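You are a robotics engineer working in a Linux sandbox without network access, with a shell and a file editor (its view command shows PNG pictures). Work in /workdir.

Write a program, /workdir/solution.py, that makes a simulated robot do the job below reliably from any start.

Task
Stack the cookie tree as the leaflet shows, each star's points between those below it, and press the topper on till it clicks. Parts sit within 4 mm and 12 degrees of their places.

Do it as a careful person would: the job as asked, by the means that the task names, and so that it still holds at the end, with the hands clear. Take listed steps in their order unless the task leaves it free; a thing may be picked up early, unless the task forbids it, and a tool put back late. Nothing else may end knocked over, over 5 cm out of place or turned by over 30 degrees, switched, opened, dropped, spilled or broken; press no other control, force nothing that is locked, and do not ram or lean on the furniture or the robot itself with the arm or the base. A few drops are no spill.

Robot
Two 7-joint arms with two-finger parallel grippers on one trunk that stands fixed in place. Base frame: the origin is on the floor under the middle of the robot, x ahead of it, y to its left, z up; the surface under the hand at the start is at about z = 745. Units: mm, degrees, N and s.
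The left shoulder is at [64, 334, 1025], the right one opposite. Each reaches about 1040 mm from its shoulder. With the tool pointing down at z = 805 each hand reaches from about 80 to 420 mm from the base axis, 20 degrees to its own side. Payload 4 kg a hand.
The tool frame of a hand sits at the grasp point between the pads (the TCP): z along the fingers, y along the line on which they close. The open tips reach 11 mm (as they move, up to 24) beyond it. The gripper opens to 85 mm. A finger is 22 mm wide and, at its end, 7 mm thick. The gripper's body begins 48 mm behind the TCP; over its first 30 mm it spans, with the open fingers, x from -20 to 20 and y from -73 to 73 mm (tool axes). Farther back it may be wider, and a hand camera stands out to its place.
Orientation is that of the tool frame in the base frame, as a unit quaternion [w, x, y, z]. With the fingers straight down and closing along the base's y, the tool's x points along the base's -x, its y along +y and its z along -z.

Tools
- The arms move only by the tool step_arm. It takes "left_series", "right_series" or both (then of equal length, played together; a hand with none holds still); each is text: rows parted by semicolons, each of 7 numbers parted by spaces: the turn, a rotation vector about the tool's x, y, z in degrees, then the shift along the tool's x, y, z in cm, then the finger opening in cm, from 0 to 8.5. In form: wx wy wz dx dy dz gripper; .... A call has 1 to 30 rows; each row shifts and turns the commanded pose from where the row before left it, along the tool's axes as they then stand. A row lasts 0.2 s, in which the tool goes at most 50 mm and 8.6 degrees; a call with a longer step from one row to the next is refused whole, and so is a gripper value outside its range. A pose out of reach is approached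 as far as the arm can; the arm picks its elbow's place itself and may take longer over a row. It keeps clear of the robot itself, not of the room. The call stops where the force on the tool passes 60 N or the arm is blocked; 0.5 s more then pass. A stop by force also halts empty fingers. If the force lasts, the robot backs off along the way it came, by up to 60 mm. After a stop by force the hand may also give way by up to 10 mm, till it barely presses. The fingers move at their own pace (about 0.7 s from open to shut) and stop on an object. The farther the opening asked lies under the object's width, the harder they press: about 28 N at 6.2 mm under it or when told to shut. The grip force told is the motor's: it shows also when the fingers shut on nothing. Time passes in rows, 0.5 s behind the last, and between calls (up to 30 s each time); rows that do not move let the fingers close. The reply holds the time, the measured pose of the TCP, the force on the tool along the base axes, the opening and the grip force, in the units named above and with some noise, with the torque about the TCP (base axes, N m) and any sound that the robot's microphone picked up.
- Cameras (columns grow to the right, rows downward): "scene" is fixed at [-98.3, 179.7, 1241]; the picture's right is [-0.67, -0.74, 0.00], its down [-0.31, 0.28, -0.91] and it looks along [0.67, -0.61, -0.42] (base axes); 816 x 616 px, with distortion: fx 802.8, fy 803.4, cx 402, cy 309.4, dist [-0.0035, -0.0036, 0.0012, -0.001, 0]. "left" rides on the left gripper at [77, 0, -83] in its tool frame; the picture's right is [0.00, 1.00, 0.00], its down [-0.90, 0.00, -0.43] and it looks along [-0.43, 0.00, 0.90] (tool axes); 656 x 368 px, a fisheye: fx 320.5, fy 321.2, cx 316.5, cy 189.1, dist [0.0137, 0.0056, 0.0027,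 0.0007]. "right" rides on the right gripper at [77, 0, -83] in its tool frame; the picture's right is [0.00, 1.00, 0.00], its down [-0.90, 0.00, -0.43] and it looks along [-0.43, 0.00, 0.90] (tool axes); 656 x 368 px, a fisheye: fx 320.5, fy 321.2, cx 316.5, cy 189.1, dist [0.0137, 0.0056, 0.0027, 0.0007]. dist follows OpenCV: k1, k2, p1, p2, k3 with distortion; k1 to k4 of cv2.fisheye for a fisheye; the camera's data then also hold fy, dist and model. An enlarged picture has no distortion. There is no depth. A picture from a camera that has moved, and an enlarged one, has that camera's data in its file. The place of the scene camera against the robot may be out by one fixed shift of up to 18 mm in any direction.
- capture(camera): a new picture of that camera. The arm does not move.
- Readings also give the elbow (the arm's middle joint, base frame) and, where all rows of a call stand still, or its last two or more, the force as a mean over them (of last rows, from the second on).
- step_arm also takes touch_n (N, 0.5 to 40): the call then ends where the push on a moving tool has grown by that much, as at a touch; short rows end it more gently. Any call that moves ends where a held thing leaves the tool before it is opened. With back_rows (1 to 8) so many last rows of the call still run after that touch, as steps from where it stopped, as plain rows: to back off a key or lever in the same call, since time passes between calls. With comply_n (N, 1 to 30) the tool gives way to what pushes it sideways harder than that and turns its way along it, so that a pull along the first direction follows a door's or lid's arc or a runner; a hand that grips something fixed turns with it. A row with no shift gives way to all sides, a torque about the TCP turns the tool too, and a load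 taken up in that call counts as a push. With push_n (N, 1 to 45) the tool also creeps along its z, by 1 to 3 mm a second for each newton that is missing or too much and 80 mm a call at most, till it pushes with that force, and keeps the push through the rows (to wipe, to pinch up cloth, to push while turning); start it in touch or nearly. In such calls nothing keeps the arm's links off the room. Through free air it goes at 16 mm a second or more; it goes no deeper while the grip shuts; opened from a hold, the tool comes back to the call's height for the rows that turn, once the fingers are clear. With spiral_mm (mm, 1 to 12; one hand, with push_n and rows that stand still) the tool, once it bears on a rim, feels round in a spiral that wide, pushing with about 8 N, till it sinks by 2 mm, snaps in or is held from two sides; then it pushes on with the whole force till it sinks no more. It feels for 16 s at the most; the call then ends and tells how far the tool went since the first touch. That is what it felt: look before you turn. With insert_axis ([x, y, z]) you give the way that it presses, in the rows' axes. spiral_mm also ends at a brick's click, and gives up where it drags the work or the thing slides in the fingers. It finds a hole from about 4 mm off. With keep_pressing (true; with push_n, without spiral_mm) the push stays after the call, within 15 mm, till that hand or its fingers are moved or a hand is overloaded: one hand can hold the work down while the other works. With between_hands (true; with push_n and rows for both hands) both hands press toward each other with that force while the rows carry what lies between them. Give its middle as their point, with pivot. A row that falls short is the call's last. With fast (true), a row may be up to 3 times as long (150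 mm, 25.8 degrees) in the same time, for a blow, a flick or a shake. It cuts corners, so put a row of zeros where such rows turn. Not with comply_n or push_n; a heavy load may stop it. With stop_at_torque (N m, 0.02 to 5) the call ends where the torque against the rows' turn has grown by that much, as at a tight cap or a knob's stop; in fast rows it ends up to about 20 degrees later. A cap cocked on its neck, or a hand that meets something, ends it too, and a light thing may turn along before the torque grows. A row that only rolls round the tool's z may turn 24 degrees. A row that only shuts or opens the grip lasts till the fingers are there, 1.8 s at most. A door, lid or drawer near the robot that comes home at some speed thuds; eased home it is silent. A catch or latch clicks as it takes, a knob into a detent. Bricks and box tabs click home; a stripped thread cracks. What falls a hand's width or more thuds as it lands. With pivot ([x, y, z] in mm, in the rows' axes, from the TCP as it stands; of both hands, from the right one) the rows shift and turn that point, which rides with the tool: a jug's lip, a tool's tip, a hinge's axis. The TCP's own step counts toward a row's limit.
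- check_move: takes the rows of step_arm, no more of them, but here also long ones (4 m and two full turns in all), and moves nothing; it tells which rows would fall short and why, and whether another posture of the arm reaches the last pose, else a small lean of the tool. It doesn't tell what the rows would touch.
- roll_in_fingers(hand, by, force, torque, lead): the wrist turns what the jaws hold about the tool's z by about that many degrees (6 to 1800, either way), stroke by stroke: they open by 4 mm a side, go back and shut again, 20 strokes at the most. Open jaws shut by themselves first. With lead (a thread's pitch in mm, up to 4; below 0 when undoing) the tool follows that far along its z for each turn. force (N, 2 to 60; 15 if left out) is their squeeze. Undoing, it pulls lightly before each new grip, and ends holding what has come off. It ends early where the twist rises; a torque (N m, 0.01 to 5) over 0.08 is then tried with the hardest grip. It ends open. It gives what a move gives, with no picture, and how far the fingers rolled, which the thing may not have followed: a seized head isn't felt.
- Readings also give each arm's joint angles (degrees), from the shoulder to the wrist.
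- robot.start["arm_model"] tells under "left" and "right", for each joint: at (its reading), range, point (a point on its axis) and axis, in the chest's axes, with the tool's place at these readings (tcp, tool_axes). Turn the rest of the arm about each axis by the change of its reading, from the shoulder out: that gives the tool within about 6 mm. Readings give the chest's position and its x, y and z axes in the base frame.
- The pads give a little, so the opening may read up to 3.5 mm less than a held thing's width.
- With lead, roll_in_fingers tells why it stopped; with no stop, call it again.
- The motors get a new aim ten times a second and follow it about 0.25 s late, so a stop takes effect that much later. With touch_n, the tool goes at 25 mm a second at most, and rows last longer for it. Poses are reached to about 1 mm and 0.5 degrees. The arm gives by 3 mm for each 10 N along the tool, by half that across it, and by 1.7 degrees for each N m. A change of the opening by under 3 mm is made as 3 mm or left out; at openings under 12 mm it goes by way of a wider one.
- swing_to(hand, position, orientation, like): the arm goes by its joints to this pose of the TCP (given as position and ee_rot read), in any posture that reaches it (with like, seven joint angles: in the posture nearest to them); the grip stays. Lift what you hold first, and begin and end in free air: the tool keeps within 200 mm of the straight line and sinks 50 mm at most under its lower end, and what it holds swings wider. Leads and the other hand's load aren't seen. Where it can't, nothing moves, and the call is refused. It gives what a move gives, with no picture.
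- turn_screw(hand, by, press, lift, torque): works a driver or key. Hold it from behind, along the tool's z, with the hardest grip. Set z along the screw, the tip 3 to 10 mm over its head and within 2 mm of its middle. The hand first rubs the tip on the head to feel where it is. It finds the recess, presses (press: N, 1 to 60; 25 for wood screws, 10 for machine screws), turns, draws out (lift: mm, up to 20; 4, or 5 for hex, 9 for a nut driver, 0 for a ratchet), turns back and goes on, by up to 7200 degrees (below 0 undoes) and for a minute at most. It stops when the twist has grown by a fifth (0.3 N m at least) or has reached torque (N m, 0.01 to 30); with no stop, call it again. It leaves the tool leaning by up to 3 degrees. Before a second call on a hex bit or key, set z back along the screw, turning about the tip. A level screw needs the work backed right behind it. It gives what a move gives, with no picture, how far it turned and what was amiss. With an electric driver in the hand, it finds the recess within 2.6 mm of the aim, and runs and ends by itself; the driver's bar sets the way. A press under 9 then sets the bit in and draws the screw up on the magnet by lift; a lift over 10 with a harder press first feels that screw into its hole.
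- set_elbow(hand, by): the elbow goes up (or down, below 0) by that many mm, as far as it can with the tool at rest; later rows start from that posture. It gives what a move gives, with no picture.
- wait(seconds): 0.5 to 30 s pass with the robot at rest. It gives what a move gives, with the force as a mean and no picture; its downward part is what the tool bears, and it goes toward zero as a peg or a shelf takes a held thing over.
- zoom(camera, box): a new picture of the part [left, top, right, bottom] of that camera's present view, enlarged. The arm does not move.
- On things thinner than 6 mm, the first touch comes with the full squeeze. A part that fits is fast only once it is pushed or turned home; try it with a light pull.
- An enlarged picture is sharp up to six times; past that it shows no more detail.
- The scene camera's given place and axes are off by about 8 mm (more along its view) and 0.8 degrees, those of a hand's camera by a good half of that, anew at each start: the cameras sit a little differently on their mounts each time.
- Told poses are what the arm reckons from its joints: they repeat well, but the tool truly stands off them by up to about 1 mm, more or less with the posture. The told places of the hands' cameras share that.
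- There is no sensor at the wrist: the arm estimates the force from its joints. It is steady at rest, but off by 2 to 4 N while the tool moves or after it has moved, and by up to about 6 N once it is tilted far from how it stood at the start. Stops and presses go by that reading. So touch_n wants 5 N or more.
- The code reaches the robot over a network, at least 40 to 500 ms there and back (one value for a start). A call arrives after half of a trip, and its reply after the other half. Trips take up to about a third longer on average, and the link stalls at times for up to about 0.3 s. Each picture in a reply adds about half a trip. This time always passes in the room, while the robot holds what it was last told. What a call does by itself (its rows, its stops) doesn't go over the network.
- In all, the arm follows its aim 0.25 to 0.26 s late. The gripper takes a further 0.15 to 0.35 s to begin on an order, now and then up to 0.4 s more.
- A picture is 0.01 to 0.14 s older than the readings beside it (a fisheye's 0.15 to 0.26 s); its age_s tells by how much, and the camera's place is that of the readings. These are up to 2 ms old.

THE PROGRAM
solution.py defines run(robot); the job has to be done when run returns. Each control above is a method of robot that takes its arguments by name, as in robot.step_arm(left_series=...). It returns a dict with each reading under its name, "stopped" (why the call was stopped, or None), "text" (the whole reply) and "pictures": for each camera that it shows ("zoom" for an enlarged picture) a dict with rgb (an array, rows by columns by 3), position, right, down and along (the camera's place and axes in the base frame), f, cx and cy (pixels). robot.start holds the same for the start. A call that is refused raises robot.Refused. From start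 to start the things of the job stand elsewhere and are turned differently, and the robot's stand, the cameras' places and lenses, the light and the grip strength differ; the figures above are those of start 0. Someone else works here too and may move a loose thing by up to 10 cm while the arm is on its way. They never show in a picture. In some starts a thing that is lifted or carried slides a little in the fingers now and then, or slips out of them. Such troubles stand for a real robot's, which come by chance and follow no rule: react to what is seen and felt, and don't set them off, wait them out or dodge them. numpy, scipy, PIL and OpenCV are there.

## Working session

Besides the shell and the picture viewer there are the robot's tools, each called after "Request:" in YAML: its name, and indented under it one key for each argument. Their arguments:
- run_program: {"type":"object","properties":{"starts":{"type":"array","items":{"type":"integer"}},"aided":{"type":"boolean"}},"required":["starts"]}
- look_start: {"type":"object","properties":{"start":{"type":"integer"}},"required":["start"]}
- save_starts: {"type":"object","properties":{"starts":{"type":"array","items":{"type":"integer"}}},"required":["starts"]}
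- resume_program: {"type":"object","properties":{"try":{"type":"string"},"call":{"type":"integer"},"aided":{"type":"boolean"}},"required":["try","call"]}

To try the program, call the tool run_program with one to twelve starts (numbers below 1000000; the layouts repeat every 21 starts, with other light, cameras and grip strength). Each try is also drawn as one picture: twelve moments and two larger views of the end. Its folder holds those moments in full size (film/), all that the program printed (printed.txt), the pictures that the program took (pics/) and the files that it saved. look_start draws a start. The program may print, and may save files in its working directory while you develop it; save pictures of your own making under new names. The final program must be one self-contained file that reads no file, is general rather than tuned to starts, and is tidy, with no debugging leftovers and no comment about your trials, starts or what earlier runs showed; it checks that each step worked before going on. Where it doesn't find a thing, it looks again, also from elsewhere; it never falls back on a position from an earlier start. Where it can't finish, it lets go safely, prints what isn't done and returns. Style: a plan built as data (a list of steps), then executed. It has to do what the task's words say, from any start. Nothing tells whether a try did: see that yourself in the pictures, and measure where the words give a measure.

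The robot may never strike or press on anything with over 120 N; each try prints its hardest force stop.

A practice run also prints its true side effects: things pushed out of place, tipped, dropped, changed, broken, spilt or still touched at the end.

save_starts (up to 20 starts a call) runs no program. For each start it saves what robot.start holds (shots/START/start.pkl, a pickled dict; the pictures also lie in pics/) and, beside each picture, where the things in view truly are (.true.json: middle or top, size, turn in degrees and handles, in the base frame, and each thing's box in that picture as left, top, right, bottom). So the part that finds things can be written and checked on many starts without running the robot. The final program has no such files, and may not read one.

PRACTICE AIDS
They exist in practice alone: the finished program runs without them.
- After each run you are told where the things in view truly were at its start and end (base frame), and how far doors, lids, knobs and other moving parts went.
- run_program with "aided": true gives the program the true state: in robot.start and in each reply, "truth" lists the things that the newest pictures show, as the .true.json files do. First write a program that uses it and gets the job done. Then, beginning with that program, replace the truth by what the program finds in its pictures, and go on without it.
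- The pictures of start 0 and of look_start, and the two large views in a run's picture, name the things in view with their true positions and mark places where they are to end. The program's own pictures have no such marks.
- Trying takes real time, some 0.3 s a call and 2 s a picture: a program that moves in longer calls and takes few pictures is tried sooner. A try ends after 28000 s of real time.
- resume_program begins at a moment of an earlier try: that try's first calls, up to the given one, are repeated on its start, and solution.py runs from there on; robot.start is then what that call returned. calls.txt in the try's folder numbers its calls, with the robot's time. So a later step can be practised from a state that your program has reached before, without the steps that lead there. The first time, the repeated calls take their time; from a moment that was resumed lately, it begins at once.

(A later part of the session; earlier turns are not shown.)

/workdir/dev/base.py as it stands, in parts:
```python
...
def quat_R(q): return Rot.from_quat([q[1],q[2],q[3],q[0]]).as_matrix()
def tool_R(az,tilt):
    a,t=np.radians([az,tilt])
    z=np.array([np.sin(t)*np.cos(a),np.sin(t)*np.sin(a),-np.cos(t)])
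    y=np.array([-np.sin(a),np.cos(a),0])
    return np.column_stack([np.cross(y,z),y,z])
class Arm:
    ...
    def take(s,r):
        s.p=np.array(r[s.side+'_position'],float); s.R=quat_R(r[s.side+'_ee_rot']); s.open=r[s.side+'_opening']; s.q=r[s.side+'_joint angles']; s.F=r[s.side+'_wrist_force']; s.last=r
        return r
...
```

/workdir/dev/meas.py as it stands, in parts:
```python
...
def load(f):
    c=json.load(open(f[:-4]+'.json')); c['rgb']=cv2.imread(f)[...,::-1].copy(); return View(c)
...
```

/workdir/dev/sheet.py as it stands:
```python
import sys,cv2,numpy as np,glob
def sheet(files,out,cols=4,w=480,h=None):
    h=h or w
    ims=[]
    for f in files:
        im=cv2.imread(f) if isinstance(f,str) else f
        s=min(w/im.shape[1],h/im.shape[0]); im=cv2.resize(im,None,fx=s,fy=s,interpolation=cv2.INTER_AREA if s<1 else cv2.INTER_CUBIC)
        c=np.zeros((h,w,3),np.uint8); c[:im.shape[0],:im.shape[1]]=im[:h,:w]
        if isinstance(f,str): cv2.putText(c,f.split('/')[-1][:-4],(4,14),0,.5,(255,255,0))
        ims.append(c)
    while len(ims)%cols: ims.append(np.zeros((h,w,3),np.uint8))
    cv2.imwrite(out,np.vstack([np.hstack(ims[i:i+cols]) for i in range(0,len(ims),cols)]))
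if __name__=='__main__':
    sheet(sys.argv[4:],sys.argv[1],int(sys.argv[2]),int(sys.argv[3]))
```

```bash
cd /workdir && python3 - <<'E'
import re
br={2:[2,4],3:[4],7:[],12:[2],15:[0],18:[0,2,3],19:[0,4],35:[0],38:[4],26:[3,4]}
rows=[]
for s,b in br.items():
    t=open(f'runs/011_start{s}/log.txt').read()
    for m in re.finditer(r'(\d) (\w+) squeeze (\d+) fingers ([\d.]+) ([\d.]+) ([\d.]+).*\n\s+held ([\d.]+) ([\d.]+) (.*)',t):
        k=int(m[1]); rows.append((int(m[3]),k,s,round(float(m[4]),1),m[5],m[6],m[7],m[8],m[9],'BROKEN' if k in b else ''))
for r in sorted(rows): print(*r)
E
```

```text
8 0 26 57.1 63.7 16.9 63.7 16.6 None 
8 1 3 49.6 56.4 18.7 56.4 18.8 None 
8 1 19 49.6 49.9 0.1 49.9 0.0 None 
8 1 38 49.6 55.4 24.3 55.4 23.9 None 
8 2 35 42.1 49.0 22.2 49.0 22.0 None 
8 4 12 27.1 34.1 18.6 34.1 18.6 None 
8 4 18 27.1 33.3 17.5 33.3 18.1 None 
10 0 2 55.1 60.5 23.0 60.8 16.9 None 
10 0 7 55.1 62.8 21.1 62.8 19.7 None 
10 1 26 47.6 54.9 23.5 54.2 23.5 None 
10 2 3 40.1 46.1 23.5 46.1 17.7 None 
10 2 19 40.1 46.9 22.3 46.9 21.6 None 
10 2 38 40.1 47.5 23.7 47.5 22.9 None 
10 3 35 32.6 32.3 0.1 32.3 0.1 None 
12 0 12 53.1 62.3 26.1 60.8 27.1 None 
12 0 18 53.1 59.5 24.3 59.5 18.2 None BROKEN
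12 1 2 45.6 45.6 0.1 45.6 0.0 None 
12 1 7 45.6 56.2 21.7 56.2 21.1 None 
12 2 26 38.1 48.6 25.3 48.6 25.7 None 
12 3 3 30.6 41.1 25.8 41.1 25.9 None 
12 3 19 30.6 30.4 0.2 30.4 0.1 None 
12 3 38 30.6 41.2 25.4 41.2 25.4 None 
15 0 15 50.1 60.5 25.0 58.0 23.0 None BROKEN
15 1 12 42.6 42.5 0.1 42.5 0.1 None 
15 1 18 42.6 53.8 31.7 53.1 29.8 None 
15 2 2 35.1 44.8 25.9 43.2 25.6 None BROKEN
15 2 7 35.1 48.0 22.3 47.2 23.0 None 
15 3 26 27.6 39.5 27.1 38.5 27.1 None BROKEN
15 4 3 20.1 31.6 29.6 30.8 29.0 None BROKEN
15 4 19 20.1 31.9 26.5 30.8 26.8 None BROKEN
15 4 38 20.1 32.3 26.4 31.7 27.0 None BROKEN
20 0 35 45.1 61.9 28.6 58.5 28.7 None BROKEN
20 1 15 37.6 37.5 0.0 37.5 0.0 None 
20 2 12 30.1 45.0 31.7 41.5 30.4 None BROKEN
20 2 18 30.1 44.8 31.7 41.6 32.1 None BROKEN
20 3 2 22.6 22.7 0.0 22.7 0.0 None 
20 3 7 22.6 41.0 22.4 40.2 22.2 None 
20 4 26 15.1 31.8 27.8 31.1 27.9 None BROKEN
70 0 3 0.0 60.9 24.8 60.9 25.1 None 
70 0 19 0.0 60.7 21.3 59.2 22.0 None BROKEN
70 0 38 0.0 62.0 24.4 61.7 23.5 None 
70 1 35 0.0 0.0 23.0 0.0 23.0 None 
70 3 12 0.0 0.0 17.6 0.0 16.6 None 
70 3 18 0.0 37.8 26.5 37.8 26.7 None BROKEN
70 4 2 0.0 30.8 26.8 30.8 26.1 None BROKEN
70 4 7 0.0 33.9 22.6 33.9 23.3 None 
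```

```bash
cd /workdir && python3 - <<'E'
import pickle,numpy as np
for s in (2,15,19,35):
    rec=pickle.load(open(f'runs/011_start{s}/rec.pkl','rb'))
    print(s)
    for tag,r in rec:
        if tag=='calib' and s!=2: continue
        if tag in('calib',) or tag[0]=='held' or (tag=='survey' and s==2): print('  ',tag,r['right_position'],r['right_joint angles'],r['right_elbow'],r['right_opening'])
print([k for k in rec[-1][1]], rec[-1][1]['pictures'], rec[0][1]['pictures'])
E
```

```text
2Traceback (most recent call last):
  File "<stdin>", line 7, in <module>
KeyError: 'right_position'
```

```bash
cd /workdir && python3 - <<'E'
import pickle,numpy as np
rec=pickle.load(open(f'runs/011_start2/rec.pkl','rb'))
for i in (0,1,-1):
    r=rec[i][1]; print({k:(v if k!='truth' else len(v)) for k,v in r.items()})
E
sed -n 55,80p runs/011_start2/calls.txt | cut -c1-200
```

```text
{'stopped': None, 'text': 'taken', 'taken': '', 'truth': 15, 'pictures': {'right': {'position': array([ 294.5, -789.4, 1103.8]), 'right': array([-1.8e-03,  1.0e+00,  4.0e-04]), 'down': array([0.9026, 0.0014, 0.4305]), 'along': array([ 0.4305,  0.001 , -0.9026]), 'f': 320.5, 'cx': 316.5, 'cy': 189.1, 'fy': 321.2, 'dist': array([0.0137, 0.0056, 0.0027, 0.0007]), 'model': 'fisheye', 'age_s': 0.192}}}
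{'stopped': None, 'text': '5.82 times; it has an f, cx and cy of its own', '5.82 times; it has an f, cx and cy of its own': '', 'truth': 15, 'pictures': {'zoom': {'position': array([ 294.5, -789.5, 1103.8]), 'right': array([-1.7e-03,  1.0e+00,  5.0e-04]), 'down': array([0.9025, 0.0013, 0.4305]), 'along': array([ 0.4305,  0.001 , -0.9025]), 'f': 1865.7, 'cx': 410.0, 'cy': 382.9, 'age_s': 0.188}}}
{'stopped': None, 'text': '3.13 times; it has an f, cx and cy of its own', '3.13 times; it has an f, cx and cy of its own': '', 'truth': 16, 'pictures': {'zoom': {'position': array([ 609.4, -234.6,  854.5]), 'right': array([-0.7867,  0.6173,  0.0054]), 'down': array([0.4359, 0.5493, 0.7129]), 'along': array([ 0.4372,  0.5632, -0.7012]), 'f': 1003.6, 'cx': 339.3, 'cy': -2.2, 'age_s': 0.187}}}
55 71.1 s wait
56 71.3 s zoom
57 72.5 s step_arm
58 74.0 s step_arm
59 75.8 s step_arm
60 78.5 s step_arm
61 79.4 s step_arm
62 80.6 s step_arm
63 81.8 s step_arm
64 82.7 s step_arm
65 86.3 s wait
66 86.5 s zoom
67 87.6 s step_arm
68 89.0 s step_arm
69 90.1 s step_arm
70 93.1 s step_arm
71 94.8 s step_arm
72 95.8 s step_arm
73 97.3 s step_arm
74 98.7 s step_arm
75 102.4 s wait
76 102.6 s zoom
77 104.0 s step_arm
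78 105.3 s step_arm
79 107.0 s step_arm
80 109.4 s step_arm
```

View /workdir/runs/011_start2/film.png

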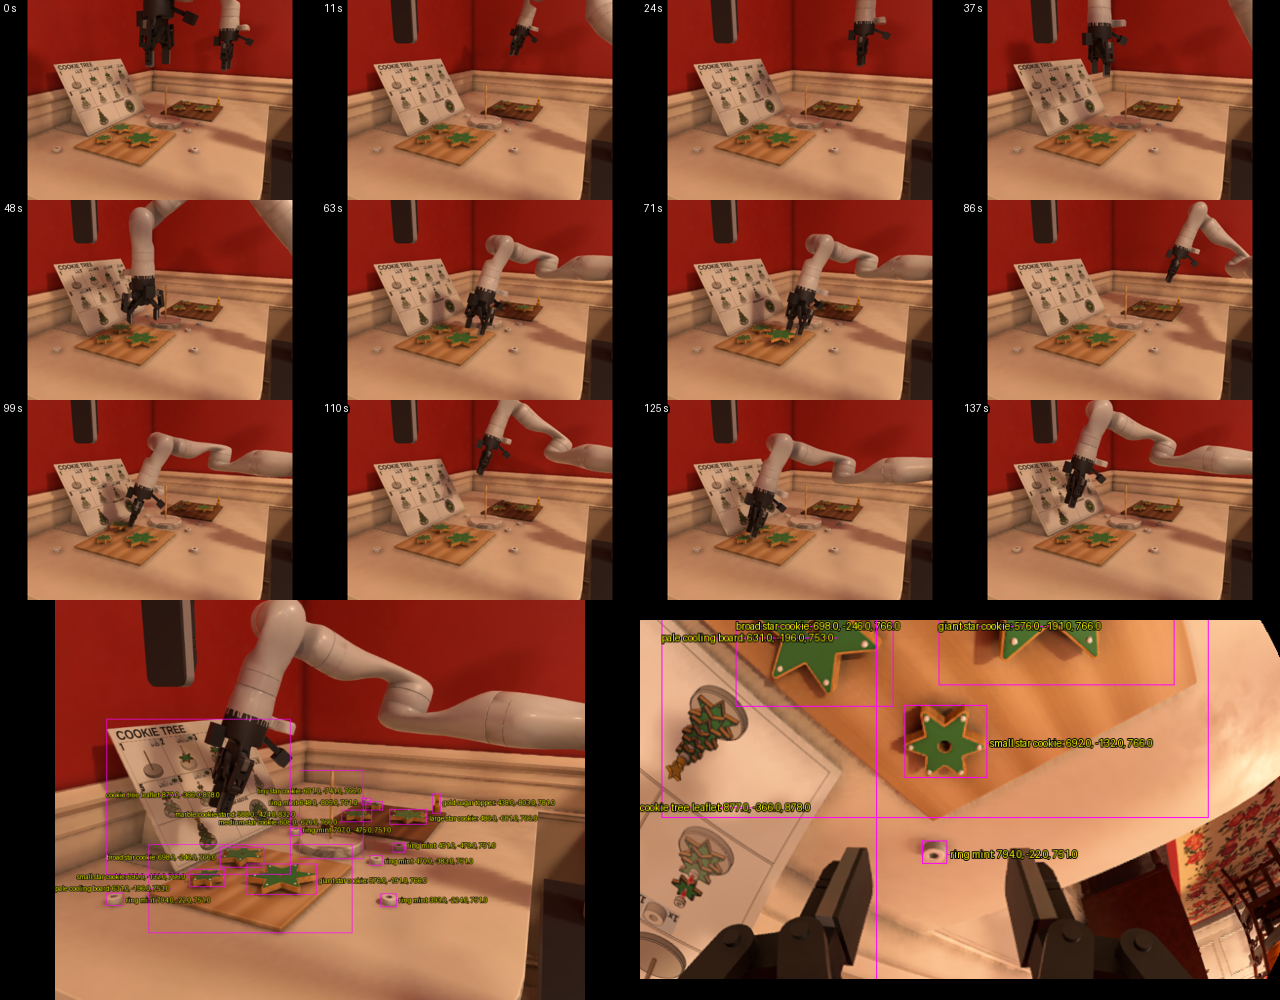

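```bash
cd /workdir && cat > dev/e9.py <<'E'
import sys
def run(robot):
    so=sys.stdout; sys.stdout=open('log.txt','w')
    try: run2(robot)
    finally: sys.stdout.close(); sys.stdout=so
def run2(robot):
    L=Arm(robot,'left'); R=Arm(robot,'right'); up=np.array([0,0,1.])
    def show(t,r):
        R.take(r); S=np.array([60,-335,1025.]); W=R.p-R.R[:,2]*309.5; E=np.array(r['right_elbow']); u=(W-S)/np.linalg.norm(W-S)
        n=np.cross(up,u); n/=np.linalg.norm(n); sw=np.degrees(np.arctan2((E-S)@n,(E-S)@np.cross(u,n)))
        print(t,R.p.round(0),[round(v) for v in R.q],'sw',round(sw),r['stopped'],r['time_s'])
    L.go([L.p[0],L.p[1],max(L.p[2],1060)],quiet=True)
    L.go([350,330,1100],tool_R(0,0),quiet=True)
    def go(p,az,t): show(f'go {az} {t}',R.go(p,tool_R(az,t),quiet=True))
    for p,az,tilt in (([370,-790,1020],0,0),([580,-760,1040],0,18),([610,-450,1040],10,15),([590,-110,1040],35,15),([380,-120,1020],50,0),([370,-450,1020],5,0)): go(p,az,tilt)
    show('elbow',robot.set_elbow(hand='right',by=200))
    go([570,-190,970],55,0); go([570,-190,970],145,0); go([570,-190,970],235,0); go([570,-190,970],145,0); go([570,-190,970],55,0)
    show('elbow',robot.set_elbow(hand='right',by=200))
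    for p,az,tilt in (([530,-240,800],60,20),([530,-240,960],60,20),([560,-430,960],0,20),([560,-430,960],60,20),([380,-660,960],20,38),([380,-660,800],20,38),([380,-660,960],20,38),([600,-440,960],30,38),([400,-400,960],70,38),([400,-400,800],70,38),([400,-400,960],70,38),([800,-30,960],35,38),([800,-30,800],35,38),([800,-30,960],35,38),([600,-440,960],30,38)): go(p,az,tilt)
    show('elbow',robot.set_elbow(hand='right',by=200))
    print(robot.check_move(right_series='0 0 0 0 30 0 8.5; 0 0 -90 0 0 0 8.5; 0 0 0 -60 0 0 8.5'))
    for p,az,tilt,like in (([600,0,1000],270,-45,[-30,20,0,90,0,60,60]),([500,-800,1000],0,20,[40,20,0,90,0,60,-130]),([350,-400,1000],60,38,[0,-20,0,130,0,60,-120])):
        q=Rot.from_matrix(tool_R(az,tilt)).as_quat()
        try: r=robot.swing_to(hand='right',position=p,orientation=[q[3],*q[:3]],like=like); show('swing',r); print(r['text'][:200])
        except Exception as e: print(e)
    # tracking while descending
    go([600,-440,990],30,20); Rt=tool_R(30,20)
    for z in (960,945,935,925,915,900,880,860,840,820):
        r=R.go([560,-250,z],Rt,mm=40 if z>950 else 5,quiet=True,**({} if z>950 else dict(touch_n=5))); a=R.p.copy(); w=robot.wait(seconds=.5)
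        print(z,(a-[560,-250,z]).round(1),(np.array(w['right_position'])-[560,-250,z]).round(1),np.degrees(Rot.from_matrix(R.R@Rt.T).as_rotvec()).round(2),R.F,r['stopped'],r['time_s'])
E
cat dev/base.py dev/e9.py > solution.py
```

```text
(no output)
```

Request:
run_program:
  starts: [2]
  aided: true

```text
start 2: the program ran to its end; ended at 130 s after 56 calls; force stops 0; side effects: none; picture: runs/012_start2/film.png
truly, at the start (base frame, mm): marble cookie stand middle [588.0, -424.0, 832.0], turned -88.0 degrees; giant star cookie middle [576.0, -191.0, 766.0], turned -90.0 degrees; ring mint middle [393.0, -224.0, 751.0], turned 169.0 degrees; large star cookie middle [486.0, -681.0, 766.0], turned -77.0 degrees; ring mint middle [470.0, -383.0, 751.0], turned 46.0 degrees; broad star cookie middle [697.0, -247.0, 766.0], turned -64.0 degrees; ring mint middle [794.0, -22.0, 751.0], turned 144.0 degrees; medium star cookie middle [608.0, -626.0, 766.0], turned -51.0 degrees; ring mint middle [451.0, -479.0, 751.0], turned -138.0 degrees; small star cookie middle [691.0, -131.0, 766.0], turned -38.0 degrees; ring mint middle [707.0, -475.0, 751.0], turned -52.0 degrees; tiny star cookie middle [601.0, -741.0, 766.0], turned -25.0 degrees; ring mint middle [648.0, -805.0, 761.0], turned -160.0 degrees; gold sugar topper middle [438.0, -803.0, 781.0], turned -77.0 degrees; dark cooling board middle [541.0, -676.0, 753.0], turned -90.0 degrees; pale cooling board middle [631.0, -196.0, 753.0], turned -90.0 degrees
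truly, at the end (base frame, mm): marble cookie stand middle [588.0, -424.0, 832.0], turned -88.0 degrees; giant star cookie middle [576.0, -191.0, 766.0], turned -90.0 degrees; ring mint middle [393.0, -224.0, 751.0], turned 169.0 degrees; large star cookie middle [486.0, -681.0, 766.0], turned -77.0 degrees; ring mint middle [470.0, -383.0, 751.0], turned 46.0 degrees; broad star cookie middle [697.0, -247.0, 766.0], turned -64.0 degrees; ring mint middle [794.0, -22.0, 751.0], turned 144.0 degrees; medium star cookie middle [608.0, -626.0, 766.0], turned -51.0 degrees; ring mint middle [451.0, -479.0, 751.0], turned -138.0 degrees; small star cookie middle [691.0, -131.0, 766.0], turned -38.0 degrees; ring mint middle [707.0, -475.0, 751.0], turned -52.0 degrees; tiny star cookie middle [601.0, -741.0, 766.0], turned -25.0 degrees; ring mint middle [648.0, -805.0, 761.0], turned -160.0 degrees; gold sugar topper middle [438.0, -803.0, 781.0], turned -77.0 degrees; pale cooling board middle [631.0, -196.0, 753.0], turned -90.0 degrees; cookie tree leaflet middle [877.0, -366.0, 878.0], turned -91.0 degrees
```

```bash
cd /workdir && cat runs/012_start2/log.txt
```

```text
go 0 0 [ 369. -790. 1020.] [-40, 37, 34, 63, -20, 86, -110] sw 22 None 6.4
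go 0 18 [ 580. -761. 1040.] [-35, 45, 28, 46, -34, 82, -124] sw 20 None 9.0
go 10 15 [ 611. -450. 1038.] [2, 27, 28, 77, -22, 67, -141] sw 14 None 12.1
go 35 15 [ 590. -110. 1040.] [32, 27, 18, 75, -14, 65, -157] sw 9 None 14.5
go 50 0 [ 380. -120. 1020.] [45, 12, 14, 98, -3, 70, -159] sw 3 None 17.1
go 5 0 [ 370. -452. 1021.] [14, 5, 39, 107, -4, 69, -149] sw 5 None 19.6
elbow [ 370. -450. 1021.] [14, 5, 39, 107, -3, 69, -149] sw 5 None 20.6
go 55 0 [ 570. -190.  970.] [26, 34, 19, 75, -11, 73, -132] sw 11 None 24.0
go 145 0 [ 570. -191.  969.] [14, 33, -2, 75, 1, 72, -51] sw -2 None 27.2
go 235 0 [ 569. -189.  971.] [2, 35, -23, 74, 13, 73, 30] sw -15 None 30.5
go 145 0 [ 571. -190.  970.] [15, 33, 0, 75, 0, 72, -50] sw -1 None 33.9
go 55 0 [ 570. -190.  969.] [27, 34, 20, 76, -12, 73, -131] sw 11 None 37.1
elbow [ 570. -190.  970.] [27, 34, 20, 76, -12, 73, -131] sw 11 None 38.1
go 60 20 [ 531. -241.  800.] [-6, 38, -8, 111, -31, 24, -92] sw -6 None 39.8
go 60 20 [ 529. -240.  959.] [1, 21, 1, 101, -23, 50, -106] sw 0 None 42.0
go 0 20 [ 560. -429.  959.] [0, 20, 20, 104, -21, 39, -148] sw 7 None 44.7
go 60 20 [ 560. -430.  960.] [-21, 29, 3, 88, -24, 63, -86] sw 1 None 47.3
go 20 38 [ 382. -660.  961.] [-63, 25, 10, 105, -49, 63, -59] sw 4 None 50.3
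go 20 38 [ 380. -662.  800.] [-67, 44, 5, 112, -64, 47, -34] sw 3 None 52.7
go 20 38 [ 380. -659.  960.] [-63, 25, 10, 105, -49, 63, -59] sw 4 None 54.4
go 30 38 [ 600. -441.  960.] [-29, 26, 0, 104, -53, 42, -83] sw -1 None 57.5
go 70 38 [ 400. -400.  961.] [-45, 20, -3, 113, -37, 68, -47] sw -2 None 60.3
go 70 38 [ 401. -399.  799.] [-48, 42, -8, 121, -47, 44, -27] sw -6 None 62.0
go 70 38 [ 399. -400.  961.] [-45, 20, -3, 114, -37, 67, -47] sw -2 None 63.7
go 35 38 [800. -31. 962.] [25, 49, 16, 60, -36, 39, -142] sw 11 None 67.9
go 35 38 [801. -32. 801.] [19, 60, 3, 68, -41, 20, -129] sw 2 None 69.5
go 35 38 [799. -28. 957.] [25, 49, 16, 59, -36, 40, -142] sw 11 None 71.0
go 30 38 [ 600. -438.  959.] [-30, 26, -2, 104, -52, 40, -83] sw -2 None 74.8
elbow [ 600. -438.  959.] [-30, 26, -2, 104, -52, 40, -83] sw -2 None 75.8
{'stopped': None, 'text': "right hand would fall short: row 3 (row 3: the arm would meet the robot's body; short by 259.0 mm and 0.0 degrees; no clear posture reaches the last pose from here)", 'right hand would fall short': "row 3 (row 3: the arm would meet the robot's body; short by 259.0 mm and 0.0 degrees; no clear posture reaches the last pose from here)", 'truth': [{'name': 'marble cookie stand', 'centre': [588.0, -424.0, 832.0], 'size': [140.0, 140.0, 174.0], 'yaw': -88.0, 'tilt': 0, 'foot_top_z': [745.0, 919.0]}, {'name': 'giant star cookie', 'centre': [576.0, -191.0, 766.0], 'size': [125.0, 110.0, 11.0], 'yaw': -90.0, 'tilt': 0, 'foot_top_z': [761.0, 772.0]}, {'name': 'ring mint', 'centre': [393.0, -224.0, 751.0], 'size': [25.0, 25.0, 12.0], 'yaw': 169.0, 'tilt': 0, 'foot_top_z': [745.0, 757.0]}, {'name': 'large star cookie', 'centre': [486.0, -681.0, 766.0], 'size': [110.0, 97.0, 11.0], 'yaw': -77.0, 'tilt': 0, 'foot_top_z': [761.0, 772.0]},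 {'name': 'ring mint', 'centre': [470.0, -383.0, 751.0], 'size': [25.0, 25.0, 12.0], 'yaw': 46.0, 'tilt': 0, 'foot_top_z': [745.0, 757.0]}, {'name': 'broad star cookie', 'centre': [697.0, -247.0, 766.0], 'size': [95.0, 84.0, 11.0], 'yaw': -64.0, 'tilt': 0, 'foot_top_z': [761.0, 772.0]}, {'name': 'ring mint', 'centre': [794.0, -22.0, 751.0], 'size': [25.0, 25.0, 12.0], 'yaw': 144.0, 'tilt': 0, 'foot_top_z': [745.0, 757.0]}, {'name': 'medium star cookie', 'centre': [608.0, -626.0, 766.0], 'size': [80.0, 71.0, 11.0], 'yaw': -51.0, 'tilt': 0, 'foot_top_z': [761.0, 772.0]}, {'name': 'ring mint', 'centre': [451.0, -479.0, 751.0], 'size': [25.0, 25.0, 12.0], 'yaw': -138.0, 'tilt': 0, 'foot_top_z': [745.0, 757.0]}, {'name': 'small star cookie', 'centre': [691.0, -131.0, 766.0], 'size': [65.0, 58.0, 11.0], 'yaw': -38.0, 'tilt': 0, 'foot_top_z': [761.0, 772.0]}, {'name': 'ring mint', 'centre': [707.0, -475.0, 751.0], 'size': [25.0, 25.0, 12.0], 'yaw': -52.0, 'tilt': 0, 'foot_top_z': [745.0, 757.0]}, {'name': 'tiny star cookie', 'centre': [601.0, -741.0, 766.0], 'size': [52.0, 47.0, 11.0], 'yaw': -25.0, 'tilt': 0, 'foot_top_z': [761.0, 772.0]}, {'name': 'ring mint', 'centre': [648.0, -805.0, 761.0], 'size': [25.0, 25.0, 12.0], 'yaw': -160.0, 'tilt': 0, 'foot_top_z': [755.0, 767.0]}, {'name': 'gold sugar topper', 'centre': [438.0, -803.0, 781.0], 'size': [40.0, 21.0, 52.0], 'yaw': -77.0, 'tilt': 0, 'foot_top_z': [755.0, 807.0]}, {'name': 'cookie tree leaflet', 'centre': [877.0, -366.0, 878.0], 'size': [420.0, 193.0, 265.0], 'yaw': -91.0, 'tilt': 0, 'foot_top_z': [745.0, 1010.0]}, {'name': 'pale cooling board', 'centre': [631.0, -196.0, 753.0], 'size': [270.0, 260.0, 16.0], 'yaw': -90.0, 'tilt': 0, 'foot_top_z': [745.0, 761.0]}], 'pictures': {}}
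swing [ 600.   -0. 1000.] [-5, 43, -30, 75, -28, 55, 88] sw -22 None 85.4
time_s: 85.4
left_position: [349.6, 329.7, 1099.7]
left_ee_rot: [-0.001, 0.001, 1.0, -0.001]
left_wrist_force: [0.3, -0.2, -1.0]
left_moment: [0.04, 0.21, 0.01]
left_opening: 85.3
left_grip_force: 0.2
swing [ 500. -800. 1000.] [-27, 50, 66, 63, -64, 88, -98] sw 50 None 95.6
time_s: 95.6
left_position: [349.5, 329.7, 1099.7]
left_ee_rot: [-0.001, 0.001, 1.0, -0.001]
left_wrist_force: [0.0, -0.2, -0.9]
left_moment: [0.03, 0.19, -0.01]
left_opening: 85.3
left_grip_force: 0.
swing [ 350. -399. 1000.] [-61, 9, -12, 120, -36, 70, -53] sw -3 None 100.0
time_s: 100.0
left_position: [349.5, 329.7, 1099.7]
left_ee_rot: [-0.001, 0.001, 1.0, -0.001]
left_wrist_force: [0.1, -0.2, -1.2]
left_moment: [0.07, 0.2, -0.05]
left_opening: 85.3
left_grip_force: 0.
go 30 20 [ 599. -441.  991.] [-25, 26, -6, 87, -15, 54, -124] sw -4 None 102.8
960 [-0.7  0.4  0.6] [-0.6 -0.1  0.4] [ 0.15 -0.11  0.03] [-1.3, -2.3, 0.1] None 104.6
945 [ 0.6 -0.9  0.2] [ 0.6 -0.9  0.2] [ 0.05  0.35 -0.08] [-0.5, -2.3, 0.5] None 107.2
935 [0.  0.2 0.3] [-0.1  0.2  0.3] [ 0.28 -0.08 -0.06] [-0.2, -2.2, -0.5] None 109.7
925 [ 0.7  0.3 -0.5] [ 0.7  0.3 -0.5] [-0.18 -0.2  -0.02] [0.1, 0.7, 0.2] None 112.8
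915 [ 0.4  0.  -0.2] [ 0.1  0.2 -0.3] [-0.    0.1  -0.11] [-0.6, 0.3, -0.5] None 115.1
900 [-0.6  0.2 -0.1] [-0.8  0.2  0.3] [-0.05  0.2   0.  ] [0.1, -0.5, -0.8] None 117.5
880 [-0.2  0.  -0.3] [-0.1  0.   0.1] [-0.05  0.2   0.  ] [-1.7, -0.1, -0.1] None 120.1
860 [-0.5  0.   0.6] [-0.2  0.2  0.9] [ 0.18 -0.22  0.03] [0.4, -0.6, 0.2] None 122.7
840 [0.9 0.1 0.2] [0.9 0.1 0.4] [ 0.18 -0.22  0.03] [-1.1, -0.9, -0.2] None 125.6
820 [0.  0.  0.5] [0.  0.  0.6] [-0.05  0.19  0.03] [-1.1, -0.4, -0.6] None 128.4
```

```bash
cd /workdir && cat > dev/e10.py <<'E'
import sys
def run(robot):
    so=sys.stdout; sys.stdout=open('log.txt','w')
    try: run2(robot)
    finally: sys.stdout.close(); sys.stdout=so
def run2(robot):
    L=Arm(robot,'left'); R=Arm(robot,'right'); up=np.array([0,0,1.])
    L.go([L.p[0],L.p[1],max(L.p[2],1060)],quiet=True)
    L.go([350,330,1100],tool_R(0,0),quiet=True)
    for az,tilt,kw in ((30,20,dict(touch_n=5)),(60,38,{}),(60,20,dict(touch_n=5))):
        Rt=tool_R(az,tilt); P=np.array([560,-250,0.])
        R.go(P+up*980,Rt,quiet=True); R.go(P+up*970,Rt,quiet=True); cmd=P+up*970
        for z in (960,950,940,930,920,910,900,880,860,840,820):
            R.p=cmd; R.R=Rt; cmd=P+up*z
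            r=R.go(cmd,Rt,mm=5,quiet=True,**kw)
            print(z,(R.p-cmd).round(1),np.degrees(Rot.from_matrix(R.R@Rt.T).as_rotvec()).round(2),R.q,r['time_s'])
        for d in (.3,.6,.9,1.2,1.5,1.2,.9,.6,.3,0):
            R.p=cmd; R.R=Rt; cmd=P+up*820+[d,d,0]
            r=R.go(cmd,Rt,mm=5,quiet=True); print('  ',d,(R.p-P-up*820).round(1),end='')
        print()
        for i in range(4): print((np.array(robot.wait(seconds=1)['right_position'])-cmd).round(1),end='')
        print()
E
cat dev/base.py dev/e10.py > solution.py
```

```text
(no output)
```

Request:
run_program:
  starts: [2]
  aided: true

```text
start 2: the program ran to its end; ended at 99 s after 83 calls; force stops 0; side effects: none; picture: runs/013_start2/film.png
truly, at the start (base frame, mm): marble cookie stand middle [588.0, -424.0, 832.0], turned -88.0 degrees; giant star cookie middle [576.0, -191.0, 766.0], turned -90.0 degrees; ring mint middle [393.0, -224.0, 751.0], turned 169.0 degrees; large star cookie middle [486.0, -681.0, 766.0], turned -77.0 degrees; ring mint middle [470.0, -383.0, 751.0], turned 46.0 degrees; broad star cookie middle [697.0, -247.0, 766.0], turned -64.0 degrees; ring mint middle [794.0, -22.0, 751.0], turned 144.0 degrees; medium star cookie middle [608.0, -626.0, 766.0], turned -51.0 degrees; ring mint middle [451.0, -479.0, 751.0], turned -138.0 degrees; small star cookie middle [691.0, -131.0, 766.0], turned -38.0 degrees; ring mint middle [707.0, -475.0, 751.0], turned -52.0 degrees; tiny star cookie middle [601.0, -741.0, 766.0], turned -25.0 degrees; ring mint middle [648.0, -805.0, 761.0], turned -160.0 degrees; gold sugar topper middle [438.0, -803.0, 781.0], turned -77.0 degrees; dark cooling board middle [541.0, -676.0, 753.0], turned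 -90.0 degrees; pale cooling board middle [631.0, -196.0, 753.0], turned -90.0 degrees
truly, at the end (base frame, mm): marble cookie stand middle [588.0, -424.0, 832.0], turned -88.0 degrees; giant star cookie middle [576.0, -191.0, 766.0], turned -90.0 degrees; ring mint middle [393.0, -224.0, 751.0], turned 169.0 degrees; large star cookie middle [486.0, -681.0, 766.0], turned -77.0 degrees; ring mint middle [470.0, -383.0, 751.0], turned 46.0 degrees; broad star cookie middle [697.0, -247.0, 766.0], turned -64.0 degrees; ring mint middle [794.0, -22.0, 751.0], turned 144.0 degrees; medium star cookie middle [608.0, -626.0, 766.0], turned -51.0 degrees; ring mint middle [451.0, -479.0, 751.0], turned -138.0 degrees; small star cookie middle [691.0, -131.0, 766.0], turned -38.0 degrees; ring mint middle [707.0, -475.0, 751.0], turned -52.0 degrees; tiny star cookie middle [601.0, -741.0, 766.0], turned -25.0 degrees; ring mint middle [648.0, -805.0, 761.0], turned -160.0 degrees; gold sugar topper middle [438.0, -803.0, 781.0], turned -77.0 degrees; pale cooling board middle [631.0, -196.0, 753.0], turned -90.0 degrees; cookie tree leaflet middle [877.0, -366.0, 878.0], turned -91.0 degrees
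```

```bash
cd /workdir && cat runs/013_start2/log.txt
```

```text
960 [ 0.  -0.7 -0.1] [ 0.32 -0.3   0.04] [12.0, 19.9, 11.6, 103.3, -20.9, 40.9, -137.7] 8.6
950 [ 0.  -0.3 -0.1] [ 0.35 -0.43  0.07] [11.8, 20.6, 11.2, 104.3, -21.7, 39.2, -136.8] 9.6
940 [ 0.  -0.2 -0.3] [ 0.32 -0.3   0.04] [11.4, 21.5, 10.8, 105.2, -22.5, 37.5, -136.0] 10.7
930 [ 0.  -0.1  0. ] [ 0.35 -0.43  0.07] [11.1, 22.3, 10.4, 106.0, -23.3, 35.9, -135.0] 11.8
920 [ 0.3  0.2 -0.5] [ 0.32 -0.3   0.04] [10.7, 23.3, 9.8, 106.8, -24.1, 34.2, -134.0] 12.8
910 [ 0.7 -0.5  0.2] [ 0.35 -0.43  0.07] [10.1, 24.2, 9.2, 107.6, -25.1, 32.7, -132.8] 13.9
900 [ 0.9 -0.2 -0.3] [ 0.3  -0.33  0.18] [9.6, 25.2, 8.6, 108.3, -26.0, 31.0, -131.8] 15.0
880 [ 0.2 -0.4 -0.1] [ 0.32 -0.3   0.04] [8.5, 27.2, 7.1, 109.7, -27.8, 27.7, -129.6] 16.4
860 [ 0.3 -0.9 -0.2] [ 0.32 -0.3   0.04] [7.0, 29.3, 5.2, 111.0, -29.8, 24.3, -127.2] 17.9
840 [ 0.3 -0.1 -0.1] [ 0.35 -0.41  0.04] [5.6, 31.6, 3.0, 112.0, -31.6, 20.9, -125.0] 19.4
820 [ 0.7  0.2 -0.4] [ 0.3  -0.33  0.18] [3.9, 34.1, 0.7, 112.7, -33.2, 17.5, -122.9] 20.9
   0.3 [0.8 0.1 0. ]   0.6 [1.9 0.6 0.3]   0.9 [1.8 0.6 0.2]   1.2 [2.9 1.2 0.7]   1.5 [2.5 1.3 0.3]   1.2 [2.6 1.3 0.4]   0.9 [1.9 0.7 0.2]   0.6 [2.  0.7 0.3]   0.3 [2.  0.7 0.2]   0 [0.7 0.4 0.2]
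[0.8 0.5 0.1][0.8 0.5 0.1][0.8 0.5 0.1][0.8 0.5 0.1]
960 [-0.3 -0.2 -0.5] [-0.08 -0.12 -0.3 ] [-29.7, 26.8, -24.6, 105.6, -38.4, 41.2, -83.7] 40.0
950 [0.  1.1 0.5] [ 0.06 -0.22 -0.14] [-31.0, 28.1, -26.9, 106.3, -37.6, 39.2, -83.8] 41.0
940 [-0.7  0.   0.1] [-0.09 -0.18 -0.16] [-31.2, 29.2, -27.1, 107.2, -38.1, 37.6, -82.4] 42.1
930 [-0.4  0.   0. ] [-0.09 -0.18 -0.16] [-31.4, 30.4, -27.4, 107.8, -38.7, 36.1, -81.1] 43.2
920 [0.  0.  0.5] [ 0.   -0.12 -0.12] [-31.5, 31.5, -27.7, 108.4, -39.2, 34.6, -79.8] 44.2
910 [-0.3  0.6  0. ] [ 0.   -0.12 -0.12] [-31.6, 32.8, -28.1, 109.1, -39.8, 33.0, -78.5] 45.3
900 [-0.5  0.2 -0.2] [ 0.09 -0.2  -0.24] [-31.8, 34.1, -28.4, 109.6, -40.4, 31.5, -77.1] 46.4
880 [-0.6 -0.2  0. ] [ 0.   -0.12 -0.12] [-32.3, 36.7, -29.3, 110.7, -41.5, 28.4, -74.4] 47.8
860 [-0.7 -0.1  0. ] [ 0.09 -0.2  -0.24] [-32.8, 39.6, -30.3, 111.4, -42.5, 25.3, -71.7] 49.3
840 [-0.8 -0.4  0.6] [ 0.   -0.12 -0.12] [-33.5, 42.6, -31.5, 112.0, -43.4, 22.3, -69.0] 50.8
820 [-0.5 -0.5  0.4] [-0.09 -0.18 -0.16] [-34.2, 45.8, -32.8, 112.5, -44.1, 19.0, -66.4] 52.2
   0.3 [-0.5 -0.4  0.5]   0.6 [-0.5 -0.4  0.5]   0.9 [0.8 0.  0.4]   1.2 [0.7 0.  0.4]   1.5 [0.8 1.4 0.4]   1.2 [0.7 1.3 0.3]   0.9 [0.3 0.1 0.3]   0.6 [0.2 0.1 0.2]   0.3 [-0.8 -0.5  0.2]   0 [-0.6 -0.5  0.3]
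[-0.6 -0.5  0.3][-0.7 -0.5  0.3][-0.7 -0.5  0.3][-0.7 -0.5  0.3]
960 [-0.3  0.3  0.1] [-0.22 -0.1   0.18] [-6.4, 24.8, -6.9, 95.2, -18.4, 51.4, -109.0] 71.0
950 [-0.2  0.3 -0.4] [-0.22 -0.1   0.18] [-6.4, 25.6, -7.0, 96.2, -18.7, 49.8, -108.4] 72.0
940 [-0.1  0.2 -0.3] [-0.24 -0.11  0.28] [-6.5, 26.3, -7.1, 97.1, -19.0, 48.2, -107.7] 73.1
930 [ 0.   0.3 -0.5] [-0.12 -0.04  0.19] [-6.5, 27.1, -7.2, 98.0, -19.3, 46.6, -107.1] 74.2
920 [ 0.1  0.1 -0.4] [-0.24 -0.11  0.28] [-6.6, 27.9, -7.3, 98.8, -19.7, 45.0, -106.4] 75.3
910 [ 0.1  0.3 -0.4] [-0.12 -0.04  0.19] [-6.7, 28.8, -7.4, 99.6, -20.0, 43.5, -105.7] 76.4
900 [0.1 0.3 0. ] [-0.22 -0.1   0.18] [-6.8, 29.6, -7.6, 100.3, -20.4, 42.0, -105.0] 77.4
880 [ 0.3  0.2 -0.2] [-0.12 -0.04  0.19] [-7.0, 31.5, -7.9, 101.7, -21.2, 38.9, -103.6] 78.9
860 [0.9 0.3 0.1] [-0.24 -0.11  0.28] [-7.2, 33.5, -8.3, 102.8, -21.9, 35.9, -102.2] 80.3
840 [ 0.   0.  -0.2] [-0.12 -0.04  0.19] [-7.6, 35.6, -8.9, 103.9, -22.7, 32.9, -100.7] 81.8
820 [-0.1  0.5 -0.3] [-0.12 -0.04  0.19] [-8.0, 37.9, -9.5, 104.8, -23.5, 29.9, -99.2] 83.3
   0.3 [0.2 0.2 0.3]   0.6 [1.2 0.6 0.4]   0.9 [1.1 0.6 0.3]   1.2 [1.1 0.6 0.4]   1.5 [1.6 2.1 0.3]   1.2 [1.6 2.  0.2]   0.9 [0.9 0.7 0.3]   0.6 [1.  0.8 0.4]   0.3 [0.1 0.1 0. ]   0 [0.6 0.4 0. ]
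[0.7 0.5 0. ][0.6 0.5 0. ][0.6 0.5 0. ][0.6 0.5 0. ]
```

```bash
cd /workdir && python3 - <<'E'
import pickle,numpy as np,sys
sys.path.insert(0,'dev'); from base import *
for s in list(range(0,40,3)):
    d=pickle.load(open(f'shots/{s}/start.pkl','rb')); R=quat_R(d['right_ee_rot']); c=d['pictures']['right']
    M=R.T@np.column_stack([c['right'],c['down'],c['along']])
    print(s,(R.T@(c['position']-np.array(d['right_position']))).round(1),M[:,2].round(4),M[:,0].round(4),c['f'],c['cx'],c['cy'])
E
ls runs/011_start2/pics/*.png | xargs -n1 basename | tr '\n' ' '; python3 dev/sheet.py pics/b.png 3 640 $(ls runs/011_start2/pics/*zoom.png | sed -n '8,13p')
```

```text
0 [ 77.    0.  -83.9] [-4.303e-01 -6.000e-04  9.026e-01] [-2.e-03  1.e+00 -3.e-04] 320.5 316.5 189.1
3 [ 76.6  -0.1 -84.1] [-0.4294  0.      0.9032] [-1.3e-03  1.0e+00 -7.0e-04] 320.5 316.5 189.1
6 [ 77.1   0.2 -84.2] [-0.4297 -0.0012  0.9029] [0.0016 1.     0.002 ] 320.5 316.5 189.1
9 [ 77.2  -0.  -83.9] [-0.43   -0.0013  0.9028] [1.0e-04 1.0e+00 1.5e-03] 320.5 316.5 189.1
12 [ 77.    0.2 -84.6] [-0.4286  0.0017  0.9035] [ 0.0017  1.     -0.0011] 320.5 316.5 189.1
15 [ 76.6   0.1 -83.7] [-4.305e-01 -7.000e-04  9.026e-01] [1.e-04 1.e+00 9.e-04] 320.5 316.5 189.1
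18 [ 77.    0.2 -84.1] [-4.297e-01  4.000e-04  9.030e-01] [-1.e-03  1.e+00 -9.e-04] 320.5 316.5 189.1
21 [ 77.2  -0.1 -84.3] [-4.303e-01 -6.000e-04  9.027e-01] [-1.5e-03  1.0e+00 -1.0e-04] 320.5 316.5 189.1
24 [ 76.5   0.1 -84.2] [-0.4295 -0.0011  0.9032] [-7.e-04  1.e+00  1.e-03] 320.5 316.5 189.1
27 [ 77.1  -0.4 -83.8] [-4.309e-01  4.000e-04  9.024e-01] [ 3.e-04  1.e+00 -3.e-04] 320.5 316.5 189.1
30 [ 77.    0.  -84.1] [-0.4291 -0.002   0.9033] [-7.0e-04  1.0e+00  1.9e-03] 320.5 316.5 189.1
33 [ 76.8  -0.1 -84.3] [-4.303e-01  1.000e-04  9.027e-01] [2.e-04 1.e+00 0.e+00] 320.5 316.5 189.1
36 [ 76.7  -0.2 -84.2] [-0.4302  0.0014  0.9028] [-2.0e-04  1.0e+00 -1.5e-03] 320.5 316.5 189.1
39 [ 76.8  -0.2 -84.2] [-0.4298  0.0013  0.9029] [-0.0018  1.     -0.0023] 320.5 316.5 189.1
000_left.png 000_right.png 000_scene.png 006_right.png 007_zoom.png 010_right.png 011_zoom.png 013_right.png 014_zoom.png 017_right.png 018_zoom.png 020_right.png 021_zoom.png 024_right.png 025_zoom.png 026_zoom.png 027_zoom.png 028_zoom.png 031_zoom.png 035_zoom.png 038_zoom.png 042_zoom.png 044_zoom.png 047_zoom.png 049_zoom.png 052_zoom.png 054_zoom.png 057_zoom.png 067_zoom.png 079_zoom.png 091_zoom.png 104_zoom.png 116_zoom.png 
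```

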